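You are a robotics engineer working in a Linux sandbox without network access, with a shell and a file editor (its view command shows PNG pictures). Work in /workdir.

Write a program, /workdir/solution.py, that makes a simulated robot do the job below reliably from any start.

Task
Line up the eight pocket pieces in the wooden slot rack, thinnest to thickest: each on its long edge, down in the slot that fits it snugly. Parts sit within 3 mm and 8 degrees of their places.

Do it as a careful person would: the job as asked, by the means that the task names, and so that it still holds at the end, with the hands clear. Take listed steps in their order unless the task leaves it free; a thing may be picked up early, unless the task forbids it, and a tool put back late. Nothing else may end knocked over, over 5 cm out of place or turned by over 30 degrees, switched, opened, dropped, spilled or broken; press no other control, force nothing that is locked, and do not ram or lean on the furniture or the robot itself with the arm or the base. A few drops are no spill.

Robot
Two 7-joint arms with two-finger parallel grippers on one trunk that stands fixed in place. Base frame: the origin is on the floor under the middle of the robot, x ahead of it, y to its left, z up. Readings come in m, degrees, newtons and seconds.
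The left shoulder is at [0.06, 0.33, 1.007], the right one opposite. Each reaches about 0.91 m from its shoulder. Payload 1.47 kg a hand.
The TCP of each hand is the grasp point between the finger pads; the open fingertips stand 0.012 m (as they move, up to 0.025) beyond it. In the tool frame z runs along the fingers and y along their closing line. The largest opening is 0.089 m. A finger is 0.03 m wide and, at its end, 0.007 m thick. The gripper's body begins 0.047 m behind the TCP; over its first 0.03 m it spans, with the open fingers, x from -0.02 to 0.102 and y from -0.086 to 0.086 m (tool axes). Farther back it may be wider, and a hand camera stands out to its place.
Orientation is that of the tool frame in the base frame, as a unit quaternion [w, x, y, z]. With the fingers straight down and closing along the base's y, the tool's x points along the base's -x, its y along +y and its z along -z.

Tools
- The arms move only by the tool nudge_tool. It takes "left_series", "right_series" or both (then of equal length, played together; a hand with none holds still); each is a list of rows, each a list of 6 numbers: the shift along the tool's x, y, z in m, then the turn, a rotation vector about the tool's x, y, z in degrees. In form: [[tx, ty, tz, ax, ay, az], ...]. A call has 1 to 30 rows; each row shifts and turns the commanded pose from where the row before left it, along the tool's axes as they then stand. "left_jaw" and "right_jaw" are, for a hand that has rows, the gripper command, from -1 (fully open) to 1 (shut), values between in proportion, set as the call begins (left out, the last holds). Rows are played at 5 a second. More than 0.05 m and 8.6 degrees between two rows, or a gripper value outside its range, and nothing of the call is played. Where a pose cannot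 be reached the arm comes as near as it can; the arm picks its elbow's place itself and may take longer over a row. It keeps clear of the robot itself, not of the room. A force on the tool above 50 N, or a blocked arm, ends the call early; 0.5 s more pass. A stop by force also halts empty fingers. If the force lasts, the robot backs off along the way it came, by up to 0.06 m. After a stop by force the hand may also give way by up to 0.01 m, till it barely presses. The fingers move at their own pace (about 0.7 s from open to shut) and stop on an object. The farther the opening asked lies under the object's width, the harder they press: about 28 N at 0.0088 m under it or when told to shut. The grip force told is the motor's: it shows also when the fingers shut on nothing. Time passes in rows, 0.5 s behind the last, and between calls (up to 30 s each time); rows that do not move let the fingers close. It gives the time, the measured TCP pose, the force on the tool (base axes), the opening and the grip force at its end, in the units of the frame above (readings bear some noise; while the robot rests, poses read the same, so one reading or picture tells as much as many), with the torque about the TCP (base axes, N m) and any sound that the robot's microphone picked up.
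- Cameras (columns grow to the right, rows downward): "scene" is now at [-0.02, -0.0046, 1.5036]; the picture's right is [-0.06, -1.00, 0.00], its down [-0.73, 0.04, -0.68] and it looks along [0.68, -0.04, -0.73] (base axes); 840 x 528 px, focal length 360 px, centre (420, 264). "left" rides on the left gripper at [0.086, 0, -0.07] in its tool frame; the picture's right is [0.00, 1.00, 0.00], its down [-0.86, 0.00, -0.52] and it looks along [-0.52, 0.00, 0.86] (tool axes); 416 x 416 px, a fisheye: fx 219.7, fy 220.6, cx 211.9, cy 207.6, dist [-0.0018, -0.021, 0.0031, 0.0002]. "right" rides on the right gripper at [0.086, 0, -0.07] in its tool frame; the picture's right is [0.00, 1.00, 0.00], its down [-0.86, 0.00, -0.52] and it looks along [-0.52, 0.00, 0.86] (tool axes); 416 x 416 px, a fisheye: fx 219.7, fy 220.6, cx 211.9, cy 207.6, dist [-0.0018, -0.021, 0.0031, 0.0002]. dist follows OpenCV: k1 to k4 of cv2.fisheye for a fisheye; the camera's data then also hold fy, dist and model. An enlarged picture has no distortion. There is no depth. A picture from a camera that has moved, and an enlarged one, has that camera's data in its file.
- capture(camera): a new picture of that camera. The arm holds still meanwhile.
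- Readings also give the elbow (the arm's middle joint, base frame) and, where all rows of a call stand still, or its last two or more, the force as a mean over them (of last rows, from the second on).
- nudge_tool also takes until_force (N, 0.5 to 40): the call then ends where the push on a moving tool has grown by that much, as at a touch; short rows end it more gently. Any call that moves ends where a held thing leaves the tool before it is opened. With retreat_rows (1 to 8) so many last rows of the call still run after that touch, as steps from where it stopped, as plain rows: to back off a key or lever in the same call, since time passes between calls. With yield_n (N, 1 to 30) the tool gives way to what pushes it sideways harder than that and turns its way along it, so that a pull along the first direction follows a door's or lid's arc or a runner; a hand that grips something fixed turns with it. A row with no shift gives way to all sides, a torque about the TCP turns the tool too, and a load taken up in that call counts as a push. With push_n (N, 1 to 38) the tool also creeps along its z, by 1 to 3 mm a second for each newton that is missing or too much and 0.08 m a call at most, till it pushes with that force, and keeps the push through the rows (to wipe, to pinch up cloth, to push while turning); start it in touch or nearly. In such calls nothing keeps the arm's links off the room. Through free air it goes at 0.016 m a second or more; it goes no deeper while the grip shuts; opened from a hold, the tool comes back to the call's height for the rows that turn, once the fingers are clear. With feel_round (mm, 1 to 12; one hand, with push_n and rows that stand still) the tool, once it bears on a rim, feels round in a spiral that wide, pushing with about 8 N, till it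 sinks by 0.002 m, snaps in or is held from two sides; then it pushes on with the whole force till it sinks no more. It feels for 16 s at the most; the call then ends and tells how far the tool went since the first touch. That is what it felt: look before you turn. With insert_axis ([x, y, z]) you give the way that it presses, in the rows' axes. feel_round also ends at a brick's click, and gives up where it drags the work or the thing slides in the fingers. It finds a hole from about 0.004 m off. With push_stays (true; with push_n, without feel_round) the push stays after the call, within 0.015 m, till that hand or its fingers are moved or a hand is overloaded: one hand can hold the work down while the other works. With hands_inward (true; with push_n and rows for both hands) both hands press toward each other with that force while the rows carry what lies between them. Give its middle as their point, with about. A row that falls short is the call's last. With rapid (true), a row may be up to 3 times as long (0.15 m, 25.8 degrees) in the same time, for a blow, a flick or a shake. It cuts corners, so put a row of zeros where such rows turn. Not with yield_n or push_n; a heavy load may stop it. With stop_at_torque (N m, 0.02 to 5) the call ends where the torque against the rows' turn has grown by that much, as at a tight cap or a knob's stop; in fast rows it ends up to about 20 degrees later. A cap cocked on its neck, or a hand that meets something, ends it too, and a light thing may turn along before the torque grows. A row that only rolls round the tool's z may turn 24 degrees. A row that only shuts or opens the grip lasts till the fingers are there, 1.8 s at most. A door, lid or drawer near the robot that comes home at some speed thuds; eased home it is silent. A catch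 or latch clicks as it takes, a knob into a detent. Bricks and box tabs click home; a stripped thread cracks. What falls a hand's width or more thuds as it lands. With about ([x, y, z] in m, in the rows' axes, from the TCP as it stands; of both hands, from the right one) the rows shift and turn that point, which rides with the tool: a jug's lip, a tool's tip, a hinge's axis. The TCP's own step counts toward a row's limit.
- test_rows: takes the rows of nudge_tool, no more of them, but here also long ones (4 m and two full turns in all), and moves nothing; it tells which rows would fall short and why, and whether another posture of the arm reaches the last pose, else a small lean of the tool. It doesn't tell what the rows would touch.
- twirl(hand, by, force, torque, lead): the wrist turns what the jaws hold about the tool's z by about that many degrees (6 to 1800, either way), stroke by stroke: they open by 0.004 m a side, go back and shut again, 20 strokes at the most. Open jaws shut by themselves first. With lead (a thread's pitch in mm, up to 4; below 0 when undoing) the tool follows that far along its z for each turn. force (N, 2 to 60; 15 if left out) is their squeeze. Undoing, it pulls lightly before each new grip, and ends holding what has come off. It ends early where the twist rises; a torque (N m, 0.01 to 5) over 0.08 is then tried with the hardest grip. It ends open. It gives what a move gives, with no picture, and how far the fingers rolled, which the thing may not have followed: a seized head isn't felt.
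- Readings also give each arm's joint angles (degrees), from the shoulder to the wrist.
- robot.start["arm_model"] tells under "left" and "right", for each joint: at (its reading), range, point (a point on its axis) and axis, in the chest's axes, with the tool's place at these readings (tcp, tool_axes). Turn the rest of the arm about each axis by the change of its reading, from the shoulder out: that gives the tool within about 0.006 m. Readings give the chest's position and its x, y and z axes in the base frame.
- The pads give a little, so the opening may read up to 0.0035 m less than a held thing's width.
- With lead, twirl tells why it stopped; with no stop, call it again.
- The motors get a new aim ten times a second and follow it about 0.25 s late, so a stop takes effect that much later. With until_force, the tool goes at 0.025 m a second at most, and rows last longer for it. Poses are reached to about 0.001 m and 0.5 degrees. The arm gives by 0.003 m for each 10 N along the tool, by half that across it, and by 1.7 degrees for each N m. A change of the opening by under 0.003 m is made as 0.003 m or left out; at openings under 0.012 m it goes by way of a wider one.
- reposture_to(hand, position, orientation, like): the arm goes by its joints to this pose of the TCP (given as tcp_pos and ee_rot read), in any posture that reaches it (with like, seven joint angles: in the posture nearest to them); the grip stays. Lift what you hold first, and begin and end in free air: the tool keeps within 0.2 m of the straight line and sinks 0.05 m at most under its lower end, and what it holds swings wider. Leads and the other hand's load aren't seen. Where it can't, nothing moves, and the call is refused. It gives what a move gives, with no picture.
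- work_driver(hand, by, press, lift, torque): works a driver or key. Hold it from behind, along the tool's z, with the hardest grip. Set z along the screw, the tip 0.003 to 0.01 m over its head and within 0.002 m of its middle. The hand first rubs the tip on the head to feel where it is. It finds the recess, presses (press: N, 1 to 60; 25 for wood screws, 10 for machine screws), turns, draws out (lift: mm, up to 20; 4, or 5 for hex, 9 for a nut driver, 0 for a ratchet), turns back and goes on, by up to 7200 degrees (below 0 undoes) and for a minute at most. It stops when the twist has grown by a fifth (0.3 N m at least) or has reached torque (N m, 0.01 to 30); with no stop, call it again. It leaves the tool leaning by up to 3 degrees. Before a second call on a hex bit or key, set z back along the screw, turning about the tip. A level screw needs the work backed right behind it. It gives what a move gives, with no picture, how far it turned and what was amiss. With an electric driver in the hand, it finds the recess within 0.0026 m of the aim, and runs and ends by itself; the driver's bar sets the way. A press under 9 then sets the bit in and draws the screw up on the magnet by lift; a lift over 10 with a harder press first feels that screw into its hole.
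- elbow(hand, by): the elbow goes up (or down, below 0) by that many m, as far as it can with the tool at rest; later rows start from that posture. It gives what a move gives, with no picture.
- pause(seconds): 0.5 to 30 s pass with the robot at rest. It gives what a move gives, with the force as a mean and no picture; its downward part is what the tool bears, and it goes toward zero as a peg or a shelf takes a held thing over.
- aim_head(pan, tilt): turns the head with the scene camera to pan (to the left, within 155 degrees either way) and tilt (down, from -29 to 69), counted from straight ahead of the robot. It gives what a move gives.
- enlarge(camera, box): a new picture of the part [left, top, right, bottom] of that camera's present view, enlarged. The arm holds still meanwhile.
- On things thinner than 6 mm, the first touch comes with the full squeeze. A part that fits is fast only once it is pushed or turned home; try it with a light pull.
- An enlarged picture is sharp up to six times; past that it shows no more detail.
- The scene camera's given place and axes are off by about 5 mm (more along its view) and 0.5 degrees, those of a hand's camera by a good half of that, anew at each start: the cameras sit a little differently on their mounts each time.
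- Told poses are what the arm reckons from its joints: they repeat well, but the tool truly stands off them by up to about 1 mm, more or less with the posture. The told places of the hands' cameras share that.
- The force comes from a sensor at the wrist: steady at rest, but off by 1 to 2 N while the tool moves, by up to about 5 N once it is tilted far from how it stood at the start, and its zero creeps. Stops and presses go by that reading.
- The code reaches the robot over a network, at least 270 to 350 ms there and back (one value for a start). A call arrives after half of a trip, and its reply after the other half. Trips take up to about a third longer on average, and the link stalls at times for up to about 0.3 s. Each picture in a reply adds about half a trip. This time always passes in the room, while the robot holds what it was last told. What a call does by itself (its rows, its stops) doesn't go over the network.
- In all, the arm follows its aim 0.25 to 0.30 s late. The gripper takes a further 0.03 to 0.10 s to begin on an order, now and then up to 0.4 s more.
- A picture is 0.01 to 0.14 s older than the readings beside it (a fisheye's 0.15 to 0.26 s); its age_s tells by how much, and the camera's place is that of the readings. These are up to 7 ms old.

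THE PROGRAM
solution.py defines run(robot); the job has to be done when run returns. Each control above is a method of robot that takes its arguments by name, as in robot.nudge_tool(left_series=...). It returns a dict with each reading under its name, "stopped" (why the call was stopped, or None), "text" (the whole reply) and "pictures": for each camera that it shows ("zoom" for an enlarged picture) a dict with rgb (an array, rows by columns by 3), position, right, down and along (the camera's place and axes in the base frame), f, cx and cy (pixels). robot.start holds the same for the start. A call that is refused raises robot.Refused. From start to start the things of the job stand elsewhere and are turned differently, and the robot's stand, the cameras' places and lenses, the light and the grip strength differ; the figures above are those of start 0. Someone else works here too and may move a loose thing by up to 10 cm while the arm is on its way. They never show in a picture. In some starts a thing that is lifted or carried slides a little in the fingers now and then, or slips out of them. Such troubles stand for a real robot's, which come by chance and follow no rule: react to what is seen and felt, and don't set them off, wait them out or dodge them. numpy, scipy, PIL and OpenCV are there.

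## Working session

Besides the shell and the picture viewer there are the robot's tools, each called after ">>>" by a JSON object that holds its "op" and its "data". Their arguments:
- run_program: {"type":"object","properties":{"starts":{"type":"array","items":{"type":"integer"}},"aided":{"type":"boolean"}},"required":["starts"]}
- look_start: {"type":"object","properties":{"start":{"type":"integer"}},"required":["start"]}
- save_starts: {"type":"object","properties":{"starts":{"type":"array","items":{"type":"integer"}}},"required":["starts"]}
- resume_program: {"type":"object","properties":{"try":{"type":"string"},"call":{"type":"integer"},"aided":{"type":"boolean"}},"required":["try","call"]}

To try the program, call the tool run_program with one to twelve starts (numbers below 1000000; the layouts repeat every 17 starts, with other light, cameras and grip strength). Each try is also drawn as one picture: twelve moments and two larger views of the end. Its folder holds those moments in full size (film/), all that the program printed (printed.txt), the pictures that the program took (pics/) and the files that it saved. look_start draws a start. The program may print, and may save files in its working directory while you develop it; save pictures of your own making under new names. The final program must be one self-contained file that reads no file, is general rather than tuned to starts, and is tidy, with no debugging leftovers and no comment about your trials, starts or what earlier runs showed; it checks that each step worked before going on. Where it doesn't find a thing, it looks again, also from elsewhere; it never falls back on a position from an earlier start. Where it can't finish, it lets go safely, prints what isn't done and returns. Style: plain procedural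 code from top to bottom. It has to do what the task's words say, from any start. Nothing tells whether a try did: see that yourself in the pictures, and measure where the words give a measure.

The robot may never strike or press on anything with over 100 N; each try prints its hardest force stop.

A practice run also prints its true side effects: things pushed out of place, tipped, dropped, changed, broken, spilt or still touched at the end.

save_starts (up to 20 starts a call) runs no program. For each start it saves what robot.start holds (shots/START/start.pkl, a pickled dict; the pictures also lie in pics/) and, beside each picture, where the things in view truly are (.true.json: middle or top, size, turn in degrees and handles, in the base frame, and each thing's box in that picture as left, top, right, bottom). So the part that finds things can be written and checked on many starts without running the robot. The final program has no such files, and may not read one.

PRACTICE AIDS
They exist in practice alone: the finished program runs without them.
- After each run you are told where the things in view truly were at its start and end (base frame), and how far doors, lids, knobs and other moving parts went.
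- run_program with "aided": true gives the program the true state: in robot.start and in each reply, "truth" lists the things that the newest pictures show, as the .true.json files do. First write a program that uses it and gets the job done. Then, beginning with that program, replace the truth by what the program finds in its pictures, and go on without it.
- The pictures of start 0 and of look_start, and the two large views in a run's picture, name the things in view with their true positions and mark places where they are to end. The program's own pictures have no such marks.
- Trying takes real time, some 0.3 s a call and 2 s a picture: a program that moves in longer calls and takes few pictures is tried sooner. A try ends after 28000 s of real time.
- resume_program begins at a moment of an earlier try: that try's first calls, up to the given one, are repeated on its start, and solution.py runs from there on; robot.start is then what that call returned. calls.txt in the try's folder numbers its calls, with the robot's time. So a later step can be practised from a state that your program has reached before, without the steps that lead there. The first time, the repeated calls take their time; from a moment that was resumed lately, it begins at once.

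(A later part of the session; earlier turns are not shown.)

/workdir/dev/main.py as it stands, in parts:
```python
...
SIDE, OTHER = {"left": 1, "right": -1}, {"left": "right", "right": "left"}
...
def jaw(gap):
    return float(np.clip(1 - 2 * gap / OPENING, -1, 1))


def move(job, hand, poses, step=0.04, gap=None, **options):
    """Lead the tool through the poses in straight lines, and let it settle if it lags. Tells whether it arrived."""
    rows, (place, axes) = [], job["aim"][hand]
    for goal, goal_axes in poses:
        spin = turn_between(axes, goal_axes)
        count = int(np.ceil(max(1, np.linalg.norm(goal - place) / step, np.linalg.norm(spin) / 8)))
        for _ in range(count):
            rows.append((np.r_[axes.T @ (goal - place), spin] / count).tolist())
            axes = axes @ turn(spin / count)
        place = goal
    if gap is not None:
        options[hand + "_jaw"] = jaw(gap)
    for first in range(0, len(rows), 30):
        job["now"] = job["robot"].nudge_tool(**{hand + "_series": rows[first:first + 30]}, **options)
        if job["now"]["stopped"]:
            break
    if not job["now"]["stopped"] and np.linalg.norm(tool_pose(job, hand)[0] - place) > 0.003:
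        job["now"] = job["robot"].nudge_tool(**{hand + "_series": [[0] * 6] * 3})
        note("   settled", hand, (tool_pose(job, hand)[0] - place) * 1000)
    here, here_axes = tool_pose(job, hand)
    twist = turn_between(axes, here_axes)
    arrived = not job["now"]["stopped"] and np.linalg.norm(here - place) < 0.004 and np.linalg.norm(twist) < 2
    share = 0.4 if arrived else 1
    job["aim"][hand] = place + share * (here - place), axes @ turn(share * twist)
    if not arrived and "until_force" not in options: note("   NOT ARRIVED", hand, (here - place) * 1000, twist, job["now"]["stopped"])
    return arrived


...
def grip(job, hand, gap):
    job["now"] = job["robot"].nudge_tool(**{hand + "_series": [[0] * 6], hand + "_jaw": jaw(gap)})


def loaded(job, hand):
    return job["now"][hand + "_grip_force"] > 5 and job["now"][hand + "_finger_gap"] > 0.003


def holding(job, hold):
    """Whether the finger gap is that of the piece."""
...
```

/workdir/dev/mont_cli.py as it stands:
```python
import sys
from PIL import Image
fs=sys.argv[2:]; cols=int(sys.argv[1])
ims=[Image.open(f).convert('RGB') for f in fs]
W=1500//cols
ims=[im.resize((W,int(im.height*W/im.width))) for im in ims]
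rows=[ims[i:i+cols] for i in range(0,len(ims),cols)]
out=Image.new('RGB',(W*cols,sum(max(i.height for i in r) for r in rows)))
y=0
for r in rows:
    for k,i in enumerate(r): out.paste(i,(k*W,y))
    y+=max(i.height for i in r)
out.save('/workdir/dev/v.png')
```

```bash
cd /workdir && sed -n 830,1307p dev/main.py
```

```text
def calibrate_over_table(job, hand):
    """Calibrate a hand's camera with the fingertips before different backgrounds, till two results agree."""
    park(job, OTHER[hand])
    (mouth, axes), offsets, pairs = slot_pose(job["rack"], 4), [], []
    for x, y in ((0.08, 0.03), (0.10, 0.05), (0.07, 0.08), (0.09, 0.0), (-0.08, 0.05)):
        travel(job, hand, (mouth + axes @ [x, y * SIDE[hand], 0.12], tool_axes(axes, 40)), OPENING)
        offsets.append(calibrate(job, hand))
        pairs = [(np.linalg.norm((a - b) * [1, 1, 1, 2, 2, 2]), (a + b) / 2) for a, b in combinations(offsets, 2)]
        if any(difference < 0.4 for difference, _ in pairs):
            break
    job["offset"][hand] = min(pairs, key=lambda pair: pair[0])[1]


# ---------------------------------------------------------------- choosing what to do

def finger_points(hold, foot):
    """Points round the room that the fingers take up as they come down and close."""
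    place, axes = hold_pose(hold, foot)
    inner, tip = (hold["width"] + hold["spare"]) / 2, tip_length(hold["width"])
    across = np.outer([-1, 1], [hold["width"] / 2 - 0.002, inner, inner + FINGER_THICK + 0.002]).ravel()
    return place + lattice(np.linspace(-1, 1, 5) * (FINGER_HALF + 0.002), across, [tip, tip - 0.02]) @ axes.T


def can_insert(job, piece, hold):
    return not hold["low"] and not hold["aside"] and reaches(hold, slot_pose(job["rack"], piece))


def can_hand_over(hold):
    return hold["flat"] and hold["width"] == LENGTH and not hold["aside"] and not hold["lean"]


def unpromising(hold, failed):
    """How much a hold that failed speaks against another."""
    same = [hold[key] == failed[key] for key in ("width", "hand", "aside")]
    return 1.1 * same[0] + 0.6 * all(same)


def choose_hold(job, piece, pose, hands=tuple(SIDE)):
    """The best way to take a piece: (cost, hold, pose of its foot), or None where no hand reaches it."""
    flat = lies_flat(pose)
    tall, broad = tallness(piece, flat), tallness(piece, not flat)
    boxes, best = other_pieces(job, piece), (np.inf,)
    for aside, spare, quarter, hand, lean in product((0, -0.011, 0.011), (0.016, 0.008), range(4), hands, LEANS):
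        heading, by_ends = (heading_of(pose[1]) + 90 * quarter + 180) % 360 - 180, quarter % 2 == 1
        foot = pose[0] - UP * tall / 2, level_axes(heading)
        hold = dict(hand=hand, lean=lean, width=LENGTH if by_ends else broad, low=flat or by_ends, flat=flat,
                    aside=aside, spare=spare)
        cost = lean / 100 + abs(heading) / 200 - SIDE[hand] * pose[0][1] + 0.3 * (aside != 0) + 0.3 * (spare < 0.016)
        cost += 2 * (not (can_insert(job, piece, hold) or can_hand_over(hold)))
        cost += sum(unpromising(hold, failed) for failed in job["failed"][piece])
        if cost < best[0] and abs(heading) < 100 and reaches(hold, foot):
            points = finger_points(hold, foot)
            blocked = (points[:, 2] + 0.003 < ground(job, points, boxes)).sum()
            best = min(best, (cost + 3 * min(blocked, 1) + blocked / 4, hold, foot), key=lambda choice: choice[0])
    return best if best[0] < np.inf else None


def next_piece(job, last_hand):
    """Pieces astray on the rack come first, those that need a second hold last. A hand keeps working while it can."""
    astray = {piece for piece, pose in job["loose"].items() if on_rack(job, pose[0])}
    ranks = []
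    for piece, pose in job["loose"].items():
        choice, (mouth, axes) = choose_hold(job, piece, pose), slot_pose(job["rack"], piece)
        slot = mouth + lattice([-0.025, 0, 0.025], [-THICK[piece] / 2, THICK[piece] / 2]) @ axes.T
        covered = any(over(piece_box(other, job["loose"][other]), slot, 0.005).any() for other in astray - {piece})
        if choice:
            hand = choice[1]["hand"]
            ranks.append((job["tries"][piece] // 3 + 2 * covered, piece not in astray, choice[1]["flat"],
                          not can_insert(job, piece, choice[1]), hand != last_hand, SIDE[hand] * mouth[1], piece, hand))
    return min(ranks)[-2:] if ranks else (None, None)


def inside_work_area(job, points):
    """How far each point lies within the area that the boards and the rack span."""
    corners = np.concatenate([middle + lattice([-1, 1], [-1, 1]) * half @ axes.T
                              for middle, axes, half in [*job["boards"], rack_box(job["rack"])]])
    hull = cv2.convexHull(np.float32(corners[:, :2]))
    return np.array([cv2.pointPolygonTest(hull, point[:2].tolist(), True) for point in points])


def way_clear(job, piece):
    """A short shift that takes a piece over free ground to where it is easier to grip."""
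    place, axes = job["loose"][piece]
    outline, boxes = place + shape_of(piece) @ axes.T, other_pieces(job, piece)

    def cost(shift):
        path = outline + shift * np.linspace(0.25, 1, 4)[:, None, None]
        in_way = (ground(job, path, boxes) > outline[:, 2].min() + 0.004).mean()
        outside = max(0, 0.03 - inside_work_area(job, [place + shift])[0])
        return (choose_hold(job, piece, (place + shift, axes)) or [9])[0] + 30 * in_way + 300 * outside

    return min((0.035 * level_axes(heading)[:, 0] for heading in range(0, 360, 20)), key=cost)


def free_spot(job, piece, hold):
    """A pose well inside the work area to set a held piece down for its next hold, or None."""
    spots = WORK_MIDDLE + lattice(np.arange(-0.2, 0.2, 0.01), np.arange(-0.5, 0.5, 0.01))
    margins = inside_work_area(job, spots)
    spots, margins = spots[margins > 0.035], margins[margins > 0.035]
    boxes, outline, options = other_pieces(job, piece), lattice(np.linspace(-1, 1, 7), np.linspace(-1, 1, 7)), []
    floors, room = ground(job, spots, boxes), np.array([0.050 if hold["low"] else 0.034, 0.032, 0])
    for heading in range(-60, 61, 30):
        axes = level_axes((heading + 90 * (hold["width"] == LENGTH) + 90) % 180 - 90)
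        uneven = sum(weight * (ground(job, spots[:, None] + outline * half @ axes.T, boxes) != floors[:, None]).any(1)
                     for weight, half in ((8, [0.034, 0.02, 0]), (2, room), (1, room + 0.01)))
        for spot, floor, margin, cost in zip(spots, floors, margins, uneven):
            if floor < RACK_Z - 0.01 and cost < 8:
                cost += np.linalg.norm(spot - job["aim"][hold["hand"]][0]) + abs(heading) / 300 - 4 * margin
                options.append((cost, (np.r_[spot[:2], floor], level_axes(heading)), axes))
    later = [face_hold(hand, piece, lean) for hand in SIDE for lean in LEANS]
    later = [then for then in later if (then["lean"] == 0 if hold["flat"] else can_insert(job, piece, then))]
    best = np.inf, None
    for cost, foot, axes in sorted(options, key=lambda option: option[0])[::3]:
        if cost < best[0] and reaches(hold, foot):
            stretches = [stretch(then["hand"], hold_pose(then, (foot[0], axes))) for then in later]
            cost += 25 * max(0, min(stretches, default=0) - 0.54)
            best = min(best, (cost, foot), key=lambda option: option[0])
    note("  spot", best[0], best[1] and best[1][0] * 1000, best[1] and heading_of(best[1][1]))
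    return best[1]


# ---------------------------------------------------------------- handling a piece

def surroundings(place):
    return place + lattice([-0.06, 0.06], [-0.06, 0.06])


def side_look(hand, piece, place, side):
    """The tool's pose for a look at a piece from one side."""
    axes = outward_axes(hand, place)
    hold, foot = face_hold(hand, piece, 20), (place + axes @ [0, 0.045 * side, 0.075], axes)
    return hold_pose(hold if reaches(hold, foot) else face_hold(hand, piece, 40), foot)


def locate(job, hand, piece):
    """Measure a loose piece from one side, or else the other, then from above. Gives the hold and its foot, or None."""
    place, sides, views = job["loose"][piece][0], [-SIDE[hand]], []
    look = side_look(hand, piece, place, SIDE[hand])
    for _ in range(5):
        travel(job, hand, look, OPENING)
        views = views[-1:] + [hand_look(job, hand, surroundings(place))]
        pose = measure_piece(job, views, piece, place)
        if pose is None and sides:
            look, views = side_look(hand, piece, place, sides.pop()), []
            continue
        if pose is None:
            job["not_at"][piece].append(place)
            return None
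        steady = len(views) > 1 and np.linalg.norm(pose[0] - place) < 0.012
        job["loose"][piece], job["last"][piece], place = pose, pose, pose[0]
        choice = choose_hold(job, piece, pose, [hand])
        if choice is None or steady:
            note("  hold", piece, choice and ("%.2f" % choice[0], choice[1], "%.0f" % heading_of(choice[2][1])))
            return choice and choice[1:]
        look = raised(hold_pose(*choice[1:]), CARRY_Z - min(choice[2][0][2], BOARD_Z))
    return None


def learn_from_gap(job, piece, hold):
    """A wrong finger gap tells that this is another piece, or that the piece does not stand or lie as it seemed to."""
    others = [other for other in job["loose"] if other != piece and holding(job, face_hold(hold["hand"], other, 0))]
    if others:
        job["last"][others[0]] = job["last"].pop(piece)
    elif loaded(job, hold["hand"]):
        job["misread"][piece].append(hold["flat"])


def close_on(job, piece, hold, foot):
    """Come down round the piece from the carrying height and shut the fingers. Tells whether they got there."""
    hand, gap, goal = hold["hand"], hold["width"] + hold["spare"], hold_pose(hold, foot)
    above = raised(goal, max(0.04, CARRY_Z - foot[0][2]))
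    if not move(job, hand, [above], gap=gap) and not travel(job, hand, above):
        return False
    down = move(job, hand, [raised(goal, -0.012 if hold["low"] else 0)], step=0.005, until_force=5)
    short = tool_pose(job, hand)[0][2] - goal[0][2]
    if not down and short < (tallness(piece, hold["flat"]) / 2 if hold["low"] else 0.004):
        down = lift(job, hand, 0.001 + tip_length(hold["width"]) - tip_length(gap))
    if down:
        grip(job, hand, 0)
    note("  pick", piece, down, "%.1f" % (short * 1000), job["now"][hand + "_finger_gap"], job["now"][hand + "_contact_force"])
    return down


def pick(job, piece, hold, foot):
    """Take the piece and lift it to the carrying height. Tells whether it is held."""
    hand = hold["hand"]
    if close_on(job, piece, hold, foot) and not holding(job, hold):
        job["not_at"][piece].append(foot[0])
        learn_from_gap(job, piece, hold)
        grip(job, hand, hold["width"] + hold["spare"])
    place, axes = raised(hold_pose(hold, foot), max(0.04, CARRY_Z - foot[0][2]))
    move(job, hand, [(np.r_[job["aim"][hand][0][:2], place[2]], axes)], step=0.02)
    return loaded(job, hand) and holding(job, hold)


def touch_top(job, hand, piece, pose, along=0.0):
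    """Lower the edge of the shut fingertips onto a piece, so far along it from its middle.

    Gives how much higher the top is there than at this pose, or infinity."""
    axes = level_axes((heading_of(pose[1]) + 90) % 180 - 90)
    top = pose[0] + axes @ [along, 0, tallness(piece, lies_flat(pose)) / 2], axes
    for lean in LEANS[2:]:
        aside = FINGER_HALF * np.cos(np.radians(lean)) - 0.012 * np.sin(np.radians(lean))
        hold = dict(face_hold(hand, piece, lean), width=0, low=True, aside=aside)
        if reaches(hold, top):
            break
    touch = hold_pose(hold, top)
    if not travel(job, hand, raised(touch, 0.018), gap=0):
        return np.inf
    move(job, hand, [raised(touch, -0.008)], step=0.005, until_force=5)
    note("  touch", piece, lean, "%.1f" % ((tool_pose(job, hand)[0][2] - touch[0][2]) * 1000), bool(job["now"]["stopped"]))
    return tool_pose(job, hand)[0][2] - touch[0][2] if job["now"]["stopped"] else np.inf


def drag_clear(job, hand, piece):
    """Press lightly with the shut fingers on a piece that cannot be gripped where it is, and drag it aside."""
    (place, axes), shift = job["loose"][piece], way_clear(job, piece)
    if touch_top(job, hand, piece, (place, axes)) < 0.02:
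        pressed = raised(job["aim"][hand], -0.002)
        move(job, hand, [pressed, (pressed[0] + shift, pressed[1])], step=0.005, until_force=20)
        note("  DRAG", piece, shift * 1000, job["now"][hand + "_contact_force"], job["now"]["stopped"])
        job["last"][piece] = place + shift, axes
    lift(job, hand, 0.06)


def carry(job, hold, foot):
    """Take the held piece to the carrying height above a pose. Tells whether it got there, still held."""
    pose = hold_pose(hold, (np.r_[foot[0][:2], CARRY_Z], foot[1]))
    return travel(job, hold["hand"], pose, step=0.03) and holding(job, hold)


def hand_over(job, piece, hold):
    """Pass a lying piece, held by its ends, to the other hand, which takes it by its faces. Gives the hold then."""
    giver, taker = hold["hand"], OTHER[hold["hand"]]
    middle = np.array([min(job["rack"][0][0], 0.66), 0, 0.875])
    given = level_axes(90 * SIDE[giver]) @ turn([0, 45, 0])
    taken = turn([45 * SIDE[giver], 0, 0])
    new_hold = face_hold(taker, piece, 0)
    foot = middle - taken[:, 2] * HEIGHT[piece] / 2
    give, take = hold_pose(hold, (middle - given[:, 2] * THICK[piece] / 2, given)), hold_pose(new_hold, (foot, taken))
    ready = take[0] - 0.05 * take[1][:, 2], take[1]
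    if not (travel(job, giver, give, step=0.03) and travel(job, taker, ready, THICK[piece] + 0.02)):
        return hold
    if holding(job, hold) and move(job, taker, [take], step=0.005, until_force=6):
        grip(job, taker, 0)
    note("  pass", job["now"][giver + "_finger_gap"], job["now"][taker + "_finger_gap"], job["now"][taker + "_contact_force"], job["now"]["stopped"])
    if not holding(job, new_hold):
        if loaded(job, taker):
            job["misread"][piece].append(True)
        grip(job, taker, THICK[piece] + 0.02)
        move(job, taker, [ready], step=0.02)
        return hold
    grip(job, giver, OPENING)
    move(job, giver, [(give[0] - 0.06 * give[1][:, 2], give[1])], step=0.02)
    return new_hold


def held_boxes(job, piece, hold, foot):
    """The boxes of the fingers and of the piece between them."""
    place, axes = tool_pose(job, hold["hand"])
    return [(place - 0.03 * axes[:, 2], axes, np.array([0.018, THICK[piece] / 2 + 0.012, 0.055])),
            piece_box(piece, (np.r_[foot[0][:2], CARRY_Z + HEIGHT[piece] / 2], foot[1]))]


def aim_at_slot(job, piece, hold):
    """Measure the slot from just above it, following the rack if it has been moved. Tells whether it is known."""
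    hand = hold["hand"]
    for _ in range(4):
        mouth, axes = slot_pose(job["rack"], piece)
        foot = mouth - (0.025 + 0.00035 * hold["lean"]) * axes[:, 0], axes
        if not (can_insert(job, piece, hold) and carry(job, hold, foot)):
            return False
        view = hand_look(job, hand, mouth + lattice([-0.06, 0.05], [-0.055, 0.055]) @ axes.T)
        boxes = other_pieces(job, piece) + held_boxes(job, piece, hold, foot)
        rack, share = fit_rack(view, job["rack"], boxes, [1, 1, 20])
        if share > 0.6:
            job["rack"] = rack
            return True
        lift(job, hand, 0.05)
        measure_rack(job, hand, held_boxes(job, piece, hold, foot)[:1])
    return False


def feel_sag(job, piece, hold):
    """Rest the held piece on the wall beside its slot, to feel how far it has slid down in the fingers."""
    hand, (mouth, axes) = hold["hand"], slot_pose(job["rack"], piece)
    rest = hold_pose(hold, (mouth + 0.005 * axes[:, 1], axes))
    move(job, hand, [raised(rest, 0.032), raised(rest, 0.020)], step=0.015)
    move(job, hand, [raised(rest, -0.004)], step=0.003, until_force=6)
    sag = tool_pose(job, hand)[0][2] - rest[0][2]
    note("  SAG", piece, "%.1f" % (sag * 1000), job["now"]["stopped"])
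    lift(job, hand, 0.02)
    return sag


def insert(job, piece, hold, sag):
    """Lower the held piece, which hangs lower by the sag, to the bottom of its slot. Tells whether it went in."""
    hand, (mouth, axes) = hold["hand"], raised(slot_pose(job["rack"], piece), sag)
    entry, bottom = (hold_pose(hold, (mouth + depth * axes[:, 2], axes)) for depth in (0.008, -SLOT_DEPTH))
    move(job, hand, [raised(entry, 0.024), entry], step=0.015)
    for _ in range(3):
        place, tool = tool_pose(job, hand)
        off = axes.T @ (place - entry[0] + 0.03 * (tool[:, 2] - entry[1][:, 2]))
        note("  mouth", off * 1000, turn_between(entry[1], tool))
        if abs(off[1]) < 0.0004 and np.linalg.norm(turn_between(entry[1], tool)) < 0.6:
            break
        job["aim"][hand] = place, tool
        move(job, hand, [entry])

    def short():
        return tool_pose(job, hand)[0][2] - bottom[0][2]

    def on_rim():
        return holding(job, hold) and 0.007 < short() < SLOT_DEPTH + 0.010

    if holding(job, hold):
        move(job, hand, [raised(bottom, -0.010)], step=0.003, until_force=6)
    note("  down", axes.T @ (tool_pose(job, hand)[0] - bottom[0]) * 1000, job["now"][hand + "_contact_force"])
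    if on_rim():
        move(job, hand, [raised(bottom, -0.010)], step=0.003, until_force=10)
        note("  down", axes.T @ (tool_pose(job, hand)[0] - bottom[0]) * 1000, job["now"][hand + "_contact_force"])
    if on_rim():
        job["now"] = job["robot"].nudge_tool(**{hand + "_series": [[0] * 6]}, push_n=10, feel_round=4,
                                             insert_axis=(-bottom[1].T @ axes[:, 2]).tolist())
        job["aim"][hand] = tool_pose(job, hand)
        note("  FEEL", axes.T @ (tool_pose(job, hand)[0] - bottom[0]) * 1000, job["now"]["stopped"])
        if not job["now"]["stopped"]:
            move(job, hand, [raised(job["aim"][hand], -0.006)], step=0.002, until_force=2)
            note("  down", axes.T @ (tool_pose(job, hand)[0] - bottom[0]) * 1000, job["now"][hand + "_contact_force"])
    return holding(job, hold) and -0.007 < short() < 0.0085


def let_go(job, hand):
    grip(job, hand, job["now"][hand + "_finger_gap"] + 0.012)
    lift(job, hand, 0.06)


def release(job, hand):
    """If the hand holds anything, lower it till a second touch confirms that it rests, and let go of it."""
    if loaded(job, hand):
        place, axes = job["aim"][hand]
        for _ in range(2):
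            if loaded(job, hand):
                move(job, hand, [(np.r_[place[:2], TABLE_Z], axes)], step=0.004, until_force=4)
                note("  set down", tool_pose(job, hand)[0] * 1000, job["now"][hand + "_contact_force"])
        let_go(job, hand)


def set_down(job, piece, hold, foot):
    """Put the held piece down at a free spot, or else where it came from."""
    foot = free_spot(job, piece, hold) or foot
    if carry(job, hold, foot):
        roll = [90 * hold["flat"], 0, 0]
        axes = foot[1] @ level_axes(90 * (hold["width"] == LENGTH)) @ turn(roll)
        job["last"][piece] = raised((foot[0], axes), tallness(piece, hold["flat"]) / 2)
    release(job, hold["hand"])


def looks_seated(job, hand, piece):
    return is_seated(hand_look(job, hand, surroundings(seat_pose(job["rack"], piece)[0])), job["rack"], piece)


def feels_seated(job, hand, piece, slack=0.0):
    """Whether the piece's top is level and about as high as it should be, and so not propped on the slot's end.

    The slack allows for a rack that rocks under the touch."""
    heights = [touch_top(job, hand, piece, seat_pose(job["rack"], piece), along) for along in (0.014, -0.014)]
    lift(job, hand, 0.04)
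    return -0.003 - slack < min(heights) and max(heights) < 0.0055 + slack and np.ptp(heights) < 0.0015 + slack


def already_seated(job, hand, piece):
    """Check a piece that was found at its slot: by sight, by the finger gap that it stands upright, and by touch."""
    mouth, axes = slot_pose(job["rack"], piece)
    foot, holds = (mouth - SLOT_DEPTH * UP, axes), [face_hold(hand, piece, lean) for lean in LEANS]
    hold = next((hold for hold in holds if reaches(hold, foot)), holds[-1])
    travel(job, hand, raised(hold_pose(hold, foot), 0.06), OPENING)
    if not looks_seated(job, hand, piece):
        return False
    upright = close_on(job, piece, hold, foot) and holding(job, hold)
    let_go(job, hand)
    return upright and feels_seated(job, hand, piece)


def place_piece(job, hand, piece):
    """Bring a loose piece into its slot, or else a step nearer to that. Tells whether it is seated."""
    at_slot = np.linalg.norm(job["loose"][piece][0] - seat_pose(job["rack"], piece)[0]) < 0.03
    if at_slot and already_seated(job, hand, piece):
        del job["loose"][piece]
        return True
    found = locate(job, hand, piece)
    if found is None:
        return False
    hold, foot = found
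    astray = on_rack(job, foot[0])
    if len(job["failed"][piece]) >= (4 if astray else 2):
        job["failed"][piece] = []
        drag_clear(job, hand, piece)
        return False
    if not pick(job, piece, hold, foot):
        job["failed"][piece].append(hold)
        return False
    job["failed"][piece], job["not_at"][piece] = [], []
    del job["loose"][piece], job["last"][piece]
    if can_hand_over(hold) and not astray:
        hold = hand_over(job, piece, hold)
        hand = hold["hand"]
        park(job, OTHER[hand])
    for again in (False, True):
        if not aim_at_slot(job, piece, hold):
            break
        if insert(job, piece, hold, feel_sag(job, piece, hold) if again else 0.0):
            let_go(job, hand)
            job["last"][piece] = seat_pose(job["rack"], piece)
            return looks_seated(job, hand, piece) and feels_seated(job, hand, piece, slack=0.0026)
        lift(job, hand, 0.02)
    if loaded(job, hand):
        set_down(job, piece, hold, foot)
    return False


# ---------------------------------------------------------------- the job

def place_pieces(job, hand):
    """Seat the surveyed pieces one after another, till all are in or one goes amiss."""
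    for side in (OTHER[hand], hand):
        if not job["offset"][side].any():
            calibrate_over_table(job, side)
    if not (job["rack_measured"] or look_at_rack(job, hand)):
        return
    piece, hand = next_piece(job, hand)
    while piece is not None:
        note("PIECE", piece, hand, "t=%.0f" % job["now"]["clock"])
        park(job, OTHER[hand])
        job["tries"][piece] += 1
        if not place_piece(job, hand, piece):
            return
        job["seated"].append(piece)
        piece, hand = next_piece(job, hand)


def run(robot):
    job = dict(
        robot=robot, now=robot.start,
        # The cameras and their corrections.
        lens={hand: as_view(robot.start["pictures"][hand]) for hand in SIDE},
        offset={hand: np.zeros(6) for hand in SIDE}, scene_shift=np.zeros(3), doubted_shift=np.zeros(3),
        gains={camera: np.ones(3) for camera in ("scene", *SIDE)},
        # Where things are, where a hand last met each piece, and the places where one is to be expected.
        boards=[], rack=None, rack_measured=False, seated=[], loose={}, last={}, likely=None,
        # For each piece: the attempts, the holds that failed, where it was not, and wrong guesses at how it lies.
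        tries=[0 for _ in PIECES], failed=[[] for _ in PIECES], not_at=[[] for _ in PIECES],
        misread=[[] for _ in PIECES])
    job["aim"] = {hand: tool_pose(job, hand) for hand in SIDE}
    robot.aim_head(pan=0, tilt=48)
    job["lens"]["scene"] = as_view(robot.capture(camera="scene")["pictures"]["scene"])

    # Each round begins with a survey. After rounds that gained nothing, it is made from elsewhere.
    most, idle = 0, 0
    while idle < 18:
        try:
            if survey(job, from_above=idle % 4 == 3):
                if len(job["seated"]) == len(PIECES):
                    break
                place_pieces(job, "right" if idle % 2 else "left")
        except robot.Refused as reason:
            print("A move was refused:", reason)
        for hand in SIDE:
            release(job, hand)
        if len(job["seated"]) == most == len(PIECES):
            break
        idle = 0 if len(job["seated"]) > most else idle + 1
        most = max(most, len(job["seated"]))

    for hand in SIDE:
        park(job, hand)
    missing = [name for piece, name in enumerate(NAMES) if piece not in job["seated"]]
    print("Not in its slot: " + ", ".join(missing) if missing else "All eight pieces stand in their slots.")
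```

```bash
cd /workdir && ls runs/040_start2002/pics | grep png | sed -n 1,400p | tr '\n' ' ' | cut -c1-3000; cat dev/probe.py
```

```text
000_left.png 000_right.png 000_scene.png 002_scene.png 006_zoom.png 007_zoom.png 008_zoom.png 013_zoom.png 016_zoom.png 022_zoom.png 024_zoom.png 027_left.png 029_zoom.png 032_zoom.png 040_zoom.png 046_zoom.png 057_zoom.png 059_zoom.png 067_zoom.png 075_zoom.png 083_zoom.png 086_zoom.png 093_zoom.png 099_zoom.png 104_zoom.png 105_zoom.png 106_zoom.png 109_zoom.png 111_zoom.png 113_zoom.png 115_zoom.png 118_zoom.png 124_zoom.png 133_zoom.png 142_zoom.png 150_zoom.png 152_zoom.png 159_zoom.png 164_zoom.png 173_zoom.png 175_zoom.png 182_zoom.png 190_zoom.png 197_zoom.png 200_zoom.png 207_zoom.png 208_zoom.png 209_zoom.png 212_zoom.png 214_zoom.png 220_zoom.png 227_zoom.png 237_zoom.png 239_zoom.png 242_zoom.png 243_zoom.png 244_zoom.png 247_zoom.png 249_zoom.png 252_zoom.png 253_zoom.png 254_zoom.png 257_zoom.png 259_zoom.png 265_zoom.png 270_zoom.png 281_zoom.png 283_zoom.png 287_zoom.png 288_zoom.png 289_zoom.png 291_zoom.png 293_zoom.png 297_zoom.png 298_zoom.png 299_zoom.png 301_zoom.png 303_zoom.png 306_zoom.png 307_zoom.png 308_zoom.png 311_zoom.png 313_zoom.png 316_zoom.png 317_zoom.png 318_zoom.png 322_zoom.png 324_zoom.png 327_zoom.png 331_zoom.png 333_zoom.png 336_zoom.png 337_zoom.png 338_zoom.png 340_zoom.png 342_zoom.png 346_zoom.png 347_zoom.png 348_zoom.png 350_zoom.png 352_zoom.png 355_zoom.png 356_zoom.png 357_zoom.png 360_zoom.png 362_zoom.png 365_zoom.png 366_zoom.png 367_zoom.png 369_zoom.png 371_zoom.png 374_zoom.png 377_zoom.png 379_zoom.png 382_zoom.png 383_zoom.png 384_zoom.png 386_zoom.png 388_zoom.png 392_zoom.png 393_zoom.png 394_zoom.png 396_zoom.png 398_zoom.png 401_zoom.png 402_zoom.png 403_zoom.png 405_zoom.png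 408_zoom.png 411_zoom.png 412_zoom.png 413_zoom.png 417_zoom.png 419_zoom.png 422_zoom.png 425_zoom.png 427_zoom.png 431_zoom.png 432_zoom.png 433_zoom.png 436_zoom.png 438_zoom.png 441_zoom.png 442_zoom.png 443_zoom.png 445_zoom.png 447_zoom.png 451_zoom.png 452_zoom.png 453_zoom.png 456_zoom.png 458_zoom.png 461_zoom.png 462_zoom.png 463_zoom.png 465_zoom.png 467_zoom.png 470_zoom.png 473_zoom.png 475_zoom.png 478_zoom.png 479_zoom.png 480_zoom.png 483_zoom.png 485_zoom.png 488_zoom.png 489_zoom.png 490_zoom.png 493_zoom.png 495_zoom.png 
def run(robot):
    s = robot.start
    print("\n".join(l for l in s["text"].split("\n") if not l.startswith(("left_", "chest", "head"))))
    r = robot.capture(camera="right")
    for t in r.get("truth", []):
        if "tape" in str(t.get("name", t)) or "rack" in str(t.get("name", t)): print(t)
    robot.enlarge(camera="right", box=[120, 150, 300, 330])
    robot.enlarge(camera="scene", box=[340, 220, 540, 346])
```

```bash
cd /workdir && python dev/mont_cli.py 3 runs/040_start2002/pics/197_zoom.png runs/040_start2002/pics/200_zoom.png runs/040_start2002/pics/209_zoom.png runs/040_start2002/pics/008_zoom.png runs/040_start2002/film/06_314s.png runs/040_start2002/film/07_455s.png
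```

```text
(no output)
```

View /workdir/dev/v.png

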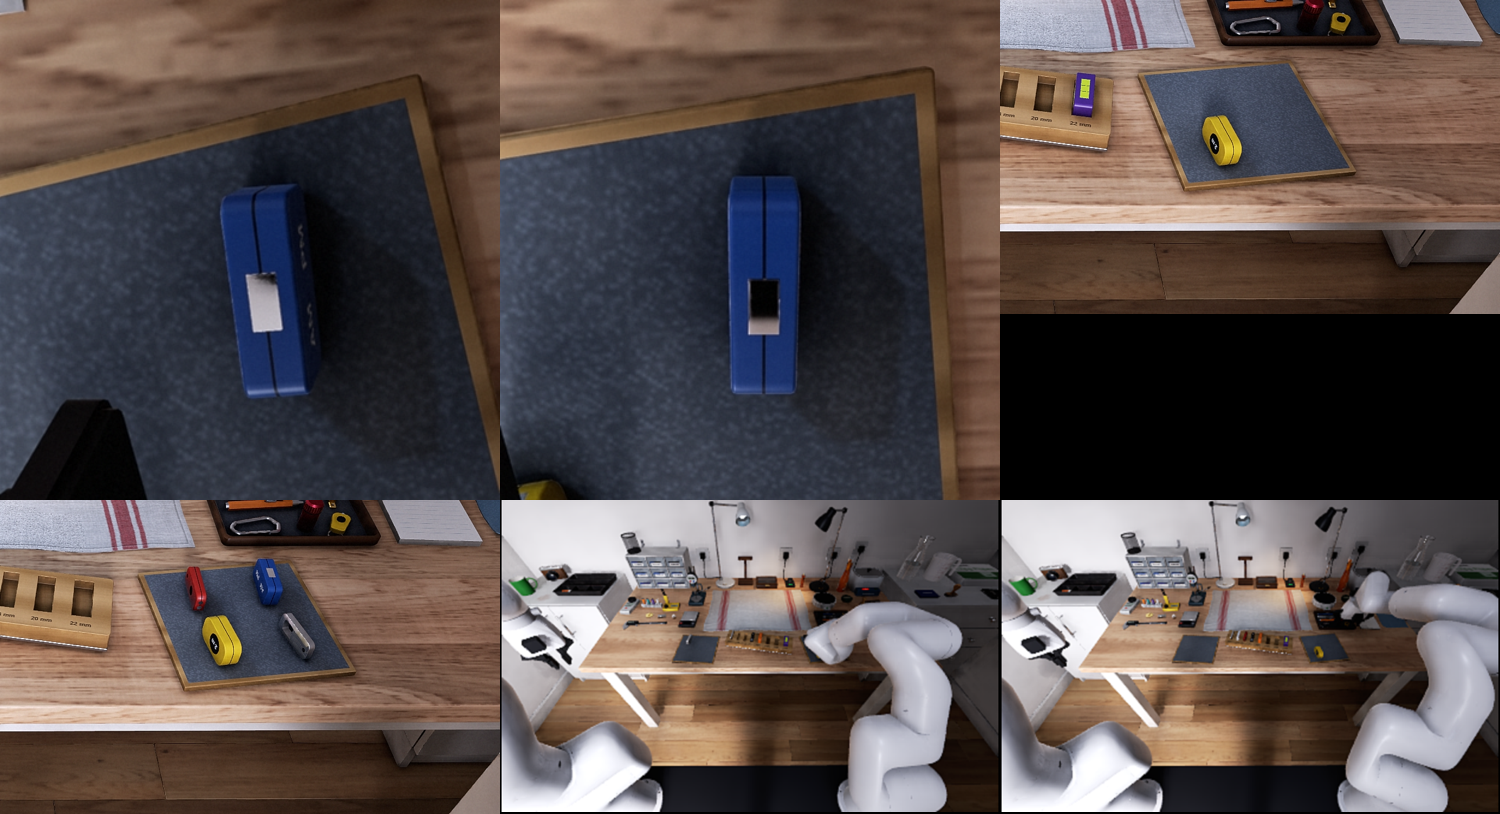

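```bash
cd /workdir && cat > dev/probe.py <<'EOF'
def run(robot):
    s = robot.start
    print("\n".join(l for l in s["text"].split("\n") if not l.startswith(("left_", "chest", "head"))))
    r = robot.capture(camera="right")
    for t in r.get("truth", []):
        if "pill" in str(t.get("name", t)): print(t)
    r = robot.pause(seconds=0.5)
    print("\n".join(l for l in r["text"].split("\n") if not l.startswith(("left_", "chest", "head"))))
EOF
cp dev/probe.py solution.py
```

```text
(no output)
```

>>> {"op": "resume_program", "data": {"try": "040_start2002", "call": 171, "aided": true}}

```text
start 2002: the program ran to its end; ended at 360 s after 2 calls; force stops 0; side effects: lineup pills is still touched; picture: runs/041_start2002/film.png
truly, at the start (base frame, m): slot rack middle [0.727, -0.048, 0.775], turned -100.0 degrees; bottle opener middle [0.657, -0.42, 0.781], turned -75.0 degrees; key finder middle [0.74, 0.306, 0.783], turned -100.0 degrees; keyring light middle [0.736, -0.32, 0.781], turned 89.0 degrees; pocket loupe middle [0.643, 0.223, 0.783], turned -84.0 degrees; pocket compass middle [0.65, 0.312, 0.784], turned 90.0 degrees; pill case middle [0.746, -0.41, 0.782], turned -92.0 degrees; pocket tape measure middle [0.646, -0.331, 0.785], turned -80.0 degrees; pocket level middle [0.733, 0.216, 0.781], turned -98.0 degrees; line-up parts board middle [0.696, -0.37, 0.764], turned -83.0 degrees; line-up parts board middle [0.692, 0.264, 0.764], turned -94.0 degrees
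truly, at the end (base frame, m): slot rack middle [0.727, -0.048, 0.775], turned -100.0 degrees; bottle opener middle [0.76, 0.089, 0.791], turned -100.0 degrees; key finder middle [0.74, 0.306, 0.783], turned -100.0 degrees; keyring light middle [0.749, 0.022, 0.791], turned 80.0 degrees; pocket loupe middle [0.741, -0.014, 0.793], turned -100.0 degrees; pocket compass middle [0.735, -0.054, 0.794], turned 80.0 degrees; pill case middle [0.746, -0.409, 0.842], turned -93.0 degrees; pocket tape measure middle [0.646, -0.331, 0.785], turned -80.0 degrees; pocket level middle [0.711, -0.181, 0.791], turned -100.0 degrees; line-up parts board middle [0.696, -0.37, 0.764], turned -83.0 degrees; carabiner gate middle [0.856, -0.43, 0.767], turned to -0.0 degrees (shut 0.0, open 32.0); steel carabiner middle [0.869, -0.429, 0.767], turned -82.0 degrees; capsule cap middle [0.87, -0.497, 0.802], turned -90.0 degrees; pill capsule middle [0.87, -0.497, 0.782], turned -90.0 degrees; orange slider pen middle [0.913, -0.452, 0.769], turned -86.0 degrees; orange pen thumb slider middle [0.913, -0.462, 0.776], slid to 0.0 (shut 0.0, open 0.008)
truly, parts that move: lifting lever turns from 0 (shut) to 38 (open) degrees: -0 at the start, -0 to -0 on the way, -0 at the end; caliper slider slides from 0 (shut) to 150 (open) mm: -0 at the start, -0 to -0 on the way, -0 at the end; carabiner gate turns from 0 (shut) to 32 (open) degrees: -0 at the start, -0 to -0 on the way, -0 at the end; orange pen thumb slider slides from 0 (shut) to 8 (open) mm: 0 at the start, 0 to 0 on the way, 0 at the end
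clock: 358.2
right_tcp_pos: [0.7412, -0.4087, 0.8685]
right_ee_rot: [0.001, 0.996, -0.023, 0.087]
right_contact_force: [1.0, 0.7, -0.2]
right_moment: [-0.09, 0.13, -0.02]
right_finger_gap: 0.018
right_grip_force: 1.0
right_joint angles: [20.2, 48.1, -40.6, 76.4, 36.1, 57.6, -22.7]
right_elbow: [0.3011, -0.278, 1.1729]
right joints allow a turn about the tool's z of: [210.0, -190.0]
{'name': 'pill case', 'centre': [0.746, -0.409, 0.842], 'size': [0.018, 0.058, 0.029], 'yaw': -93.0, 'tilt': 0, 'foot_top_z': [0.828, 0.857]}
{'name': 'pill capsule', 'centre': [0.87, -0.497, 0.782], 'size': [0.022, 0.022, 0.037], 'yaw': -90.0, 'tilt': 0, 'foot_top_z': [0.764, 0.801]}
clock: 360.0
right_tcp_pos: [0.7413, -0.4086, 0.8682]
right_ee_rot: [0.0, 0.996, -0.023, 0.087]
right_contact_force: [0.7, 0.6, -0.2]
right_mean force: [0.74, 0.69, -0.24]
right_moment: [-0.08, 0.09, -0.02]
right_finger_gap: 0.018
right_grip_force: 28.1
right_joint angles: [20.2, 48.1, -40.6, 76.4, 36.1, 57.6, -22.7]
right_elbow: [0.3019, -0.2781, 1.1731]
```

```bash
cd /workdir && cp dev/clean_v10.py solution.py && python - <<'EOF'
s = open('dev/main.py').read()
def rep(a, b):
    global s
    assert s.count(a) == 1, (s.count(a), a)
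    s = s.replace(a, b)
rep('''        options[hand + "_jaw"] = jaw(gap)
''', '''        options[hand + "_jaw"], job["gripping"][hand] = jaw(gap), False
''')
rep('''    job["now"] = job["robot"].nudge_tool(**{hand + "_series": [[0] * 6], hand + "_jaw": jaw(gap)})


def loaded(job, hand):
    return job["now"][hand + "_grip_force"] > 5 and job["now"][hand + "_finger_gap"] > 0.003
''', '''    job["now"] = job["robot"].nudge_tool(**{hand + "_series": [[0] * 6], hand + "_jaw": jaw(gap)})
    job["gripping"][hand] = gap == 0


def loaded(job, hand):
    """Whether something keeps the gripping fingers apart. The grip force does not tell: it dips as a piece slides."""
    return job["gripping"][hand] and job["now"][hand + "_finger_gap"] > 0.003
''')
rep('''        robot=robot, now=robot.start,
''', '''        robot=robot, now=robot.start, gripping={hand: False for hand in SIDE},
''')
open('dev/main.py', 'w').write(s)
EOF
grep -n "grip_force\|loaded(" dev/main.py; cat dev/mk.sh; cat dev/b.sh; ls dev
```

```text
237:def loaded(job, hand):
995:    elif loaded(job, hold["hand"]):
1024:    return loaded(job, hand) and holding(job, hold)
1079:        if loaded(job, taker):
1171:    if loaded(job, hand):
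1174:            if loaded(job, hand):
1248:    if loaded(job, hand):
#!/bin/sh
cd /workdir && cat dev/main.py dev/tail.py $1 > solution.py && python -m py_compile solution.py
#!/bin/sh
python /workdir/dev/brief.py "$@" | grep -v "^\[[0-9]*\][0-9] [a-z]* t=[0-9]*$" | sed 's/\]\([0-9]\) \([lr]\)[a-z]* t=[0-9]* m([^)]*) m([^)]*) h([^)]*) p([^)]*) DROP/]\1 DROP/' | grep -v "^\[[0-9]*\][0-9] DROP S[0-9]$"
aided.py
b.sh
base.py
brief.py
clean.py
clean_v10.py
clean_v9.py
data.py
exp1.py
exp2.py
exp3.py
final.py
inject.py
inject2.py
inject3.py
inject4.py
inject5.py
lint.py
main.py
main_v10.py
main_v3.py
main_v4.py
main_v5.py
main_v6.py
main_v7.py
main_v8.py
main_v9.py
mk.sh
mont_cli.py
moves.py
probe.py
see.py
show.sh
t1.py
t10.py
t11.py
t12.py
t13.py
t13o.py
t14.py
t15.py
t2.py
t20.py
t21.py
t22.py
t23.py
t24.py
t25.py
t3.py
t30.py
t31.py
t32.py
t33.py
t34.py
t35.py
t36.py
t37.py
t4.py
t5.py
t6.py
t7.py
t8.py
t9.py
tail.py
trace.py
track.py
v.png
```

```bash
cd /workdir && cat dev/tail.py && sh dev/mk.sh && echo built
```

```text
import pickle as _pk
np.set_printoptions(precision=2, suppress=True, linewidth=250)
_LOG, _TXT = [], open("notes.txt", "w")
def note(*a):
    print(f"[{len(_LOG)}]", *a, file=_TXT, flush=True)
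class _Proxy:
    def __init__(s, r): s.r, s.start, s.Refused = r, r.start, r.Refused
    def __getattr__(s, n):
        f = getattr(s.r, n)
        def call(**k):
            out = f(**k)
            _LOG.append(dict(call=n, args=k, out={a: b for a, b in out.items() if a not in ("pictures", "arm_model")}, pics=list(out.get("pictures", {}))))
            extra = [l for l in out["text"].split("\n") if not l.startswith(("left_", "right_", "chest", "head", "clock", "taken", "stopped in row")) and "allow a turn" not in l and "f, cx" not in l]
            if extra and n != "test_rows": note("   TEXT", n, extra)
            return out
        return call
_run = run
def run(robot):
    try: _run(_Proxy(robot))
    finally: _pk.dump(_LOG, open("log.pkl", "wb"))
built
```

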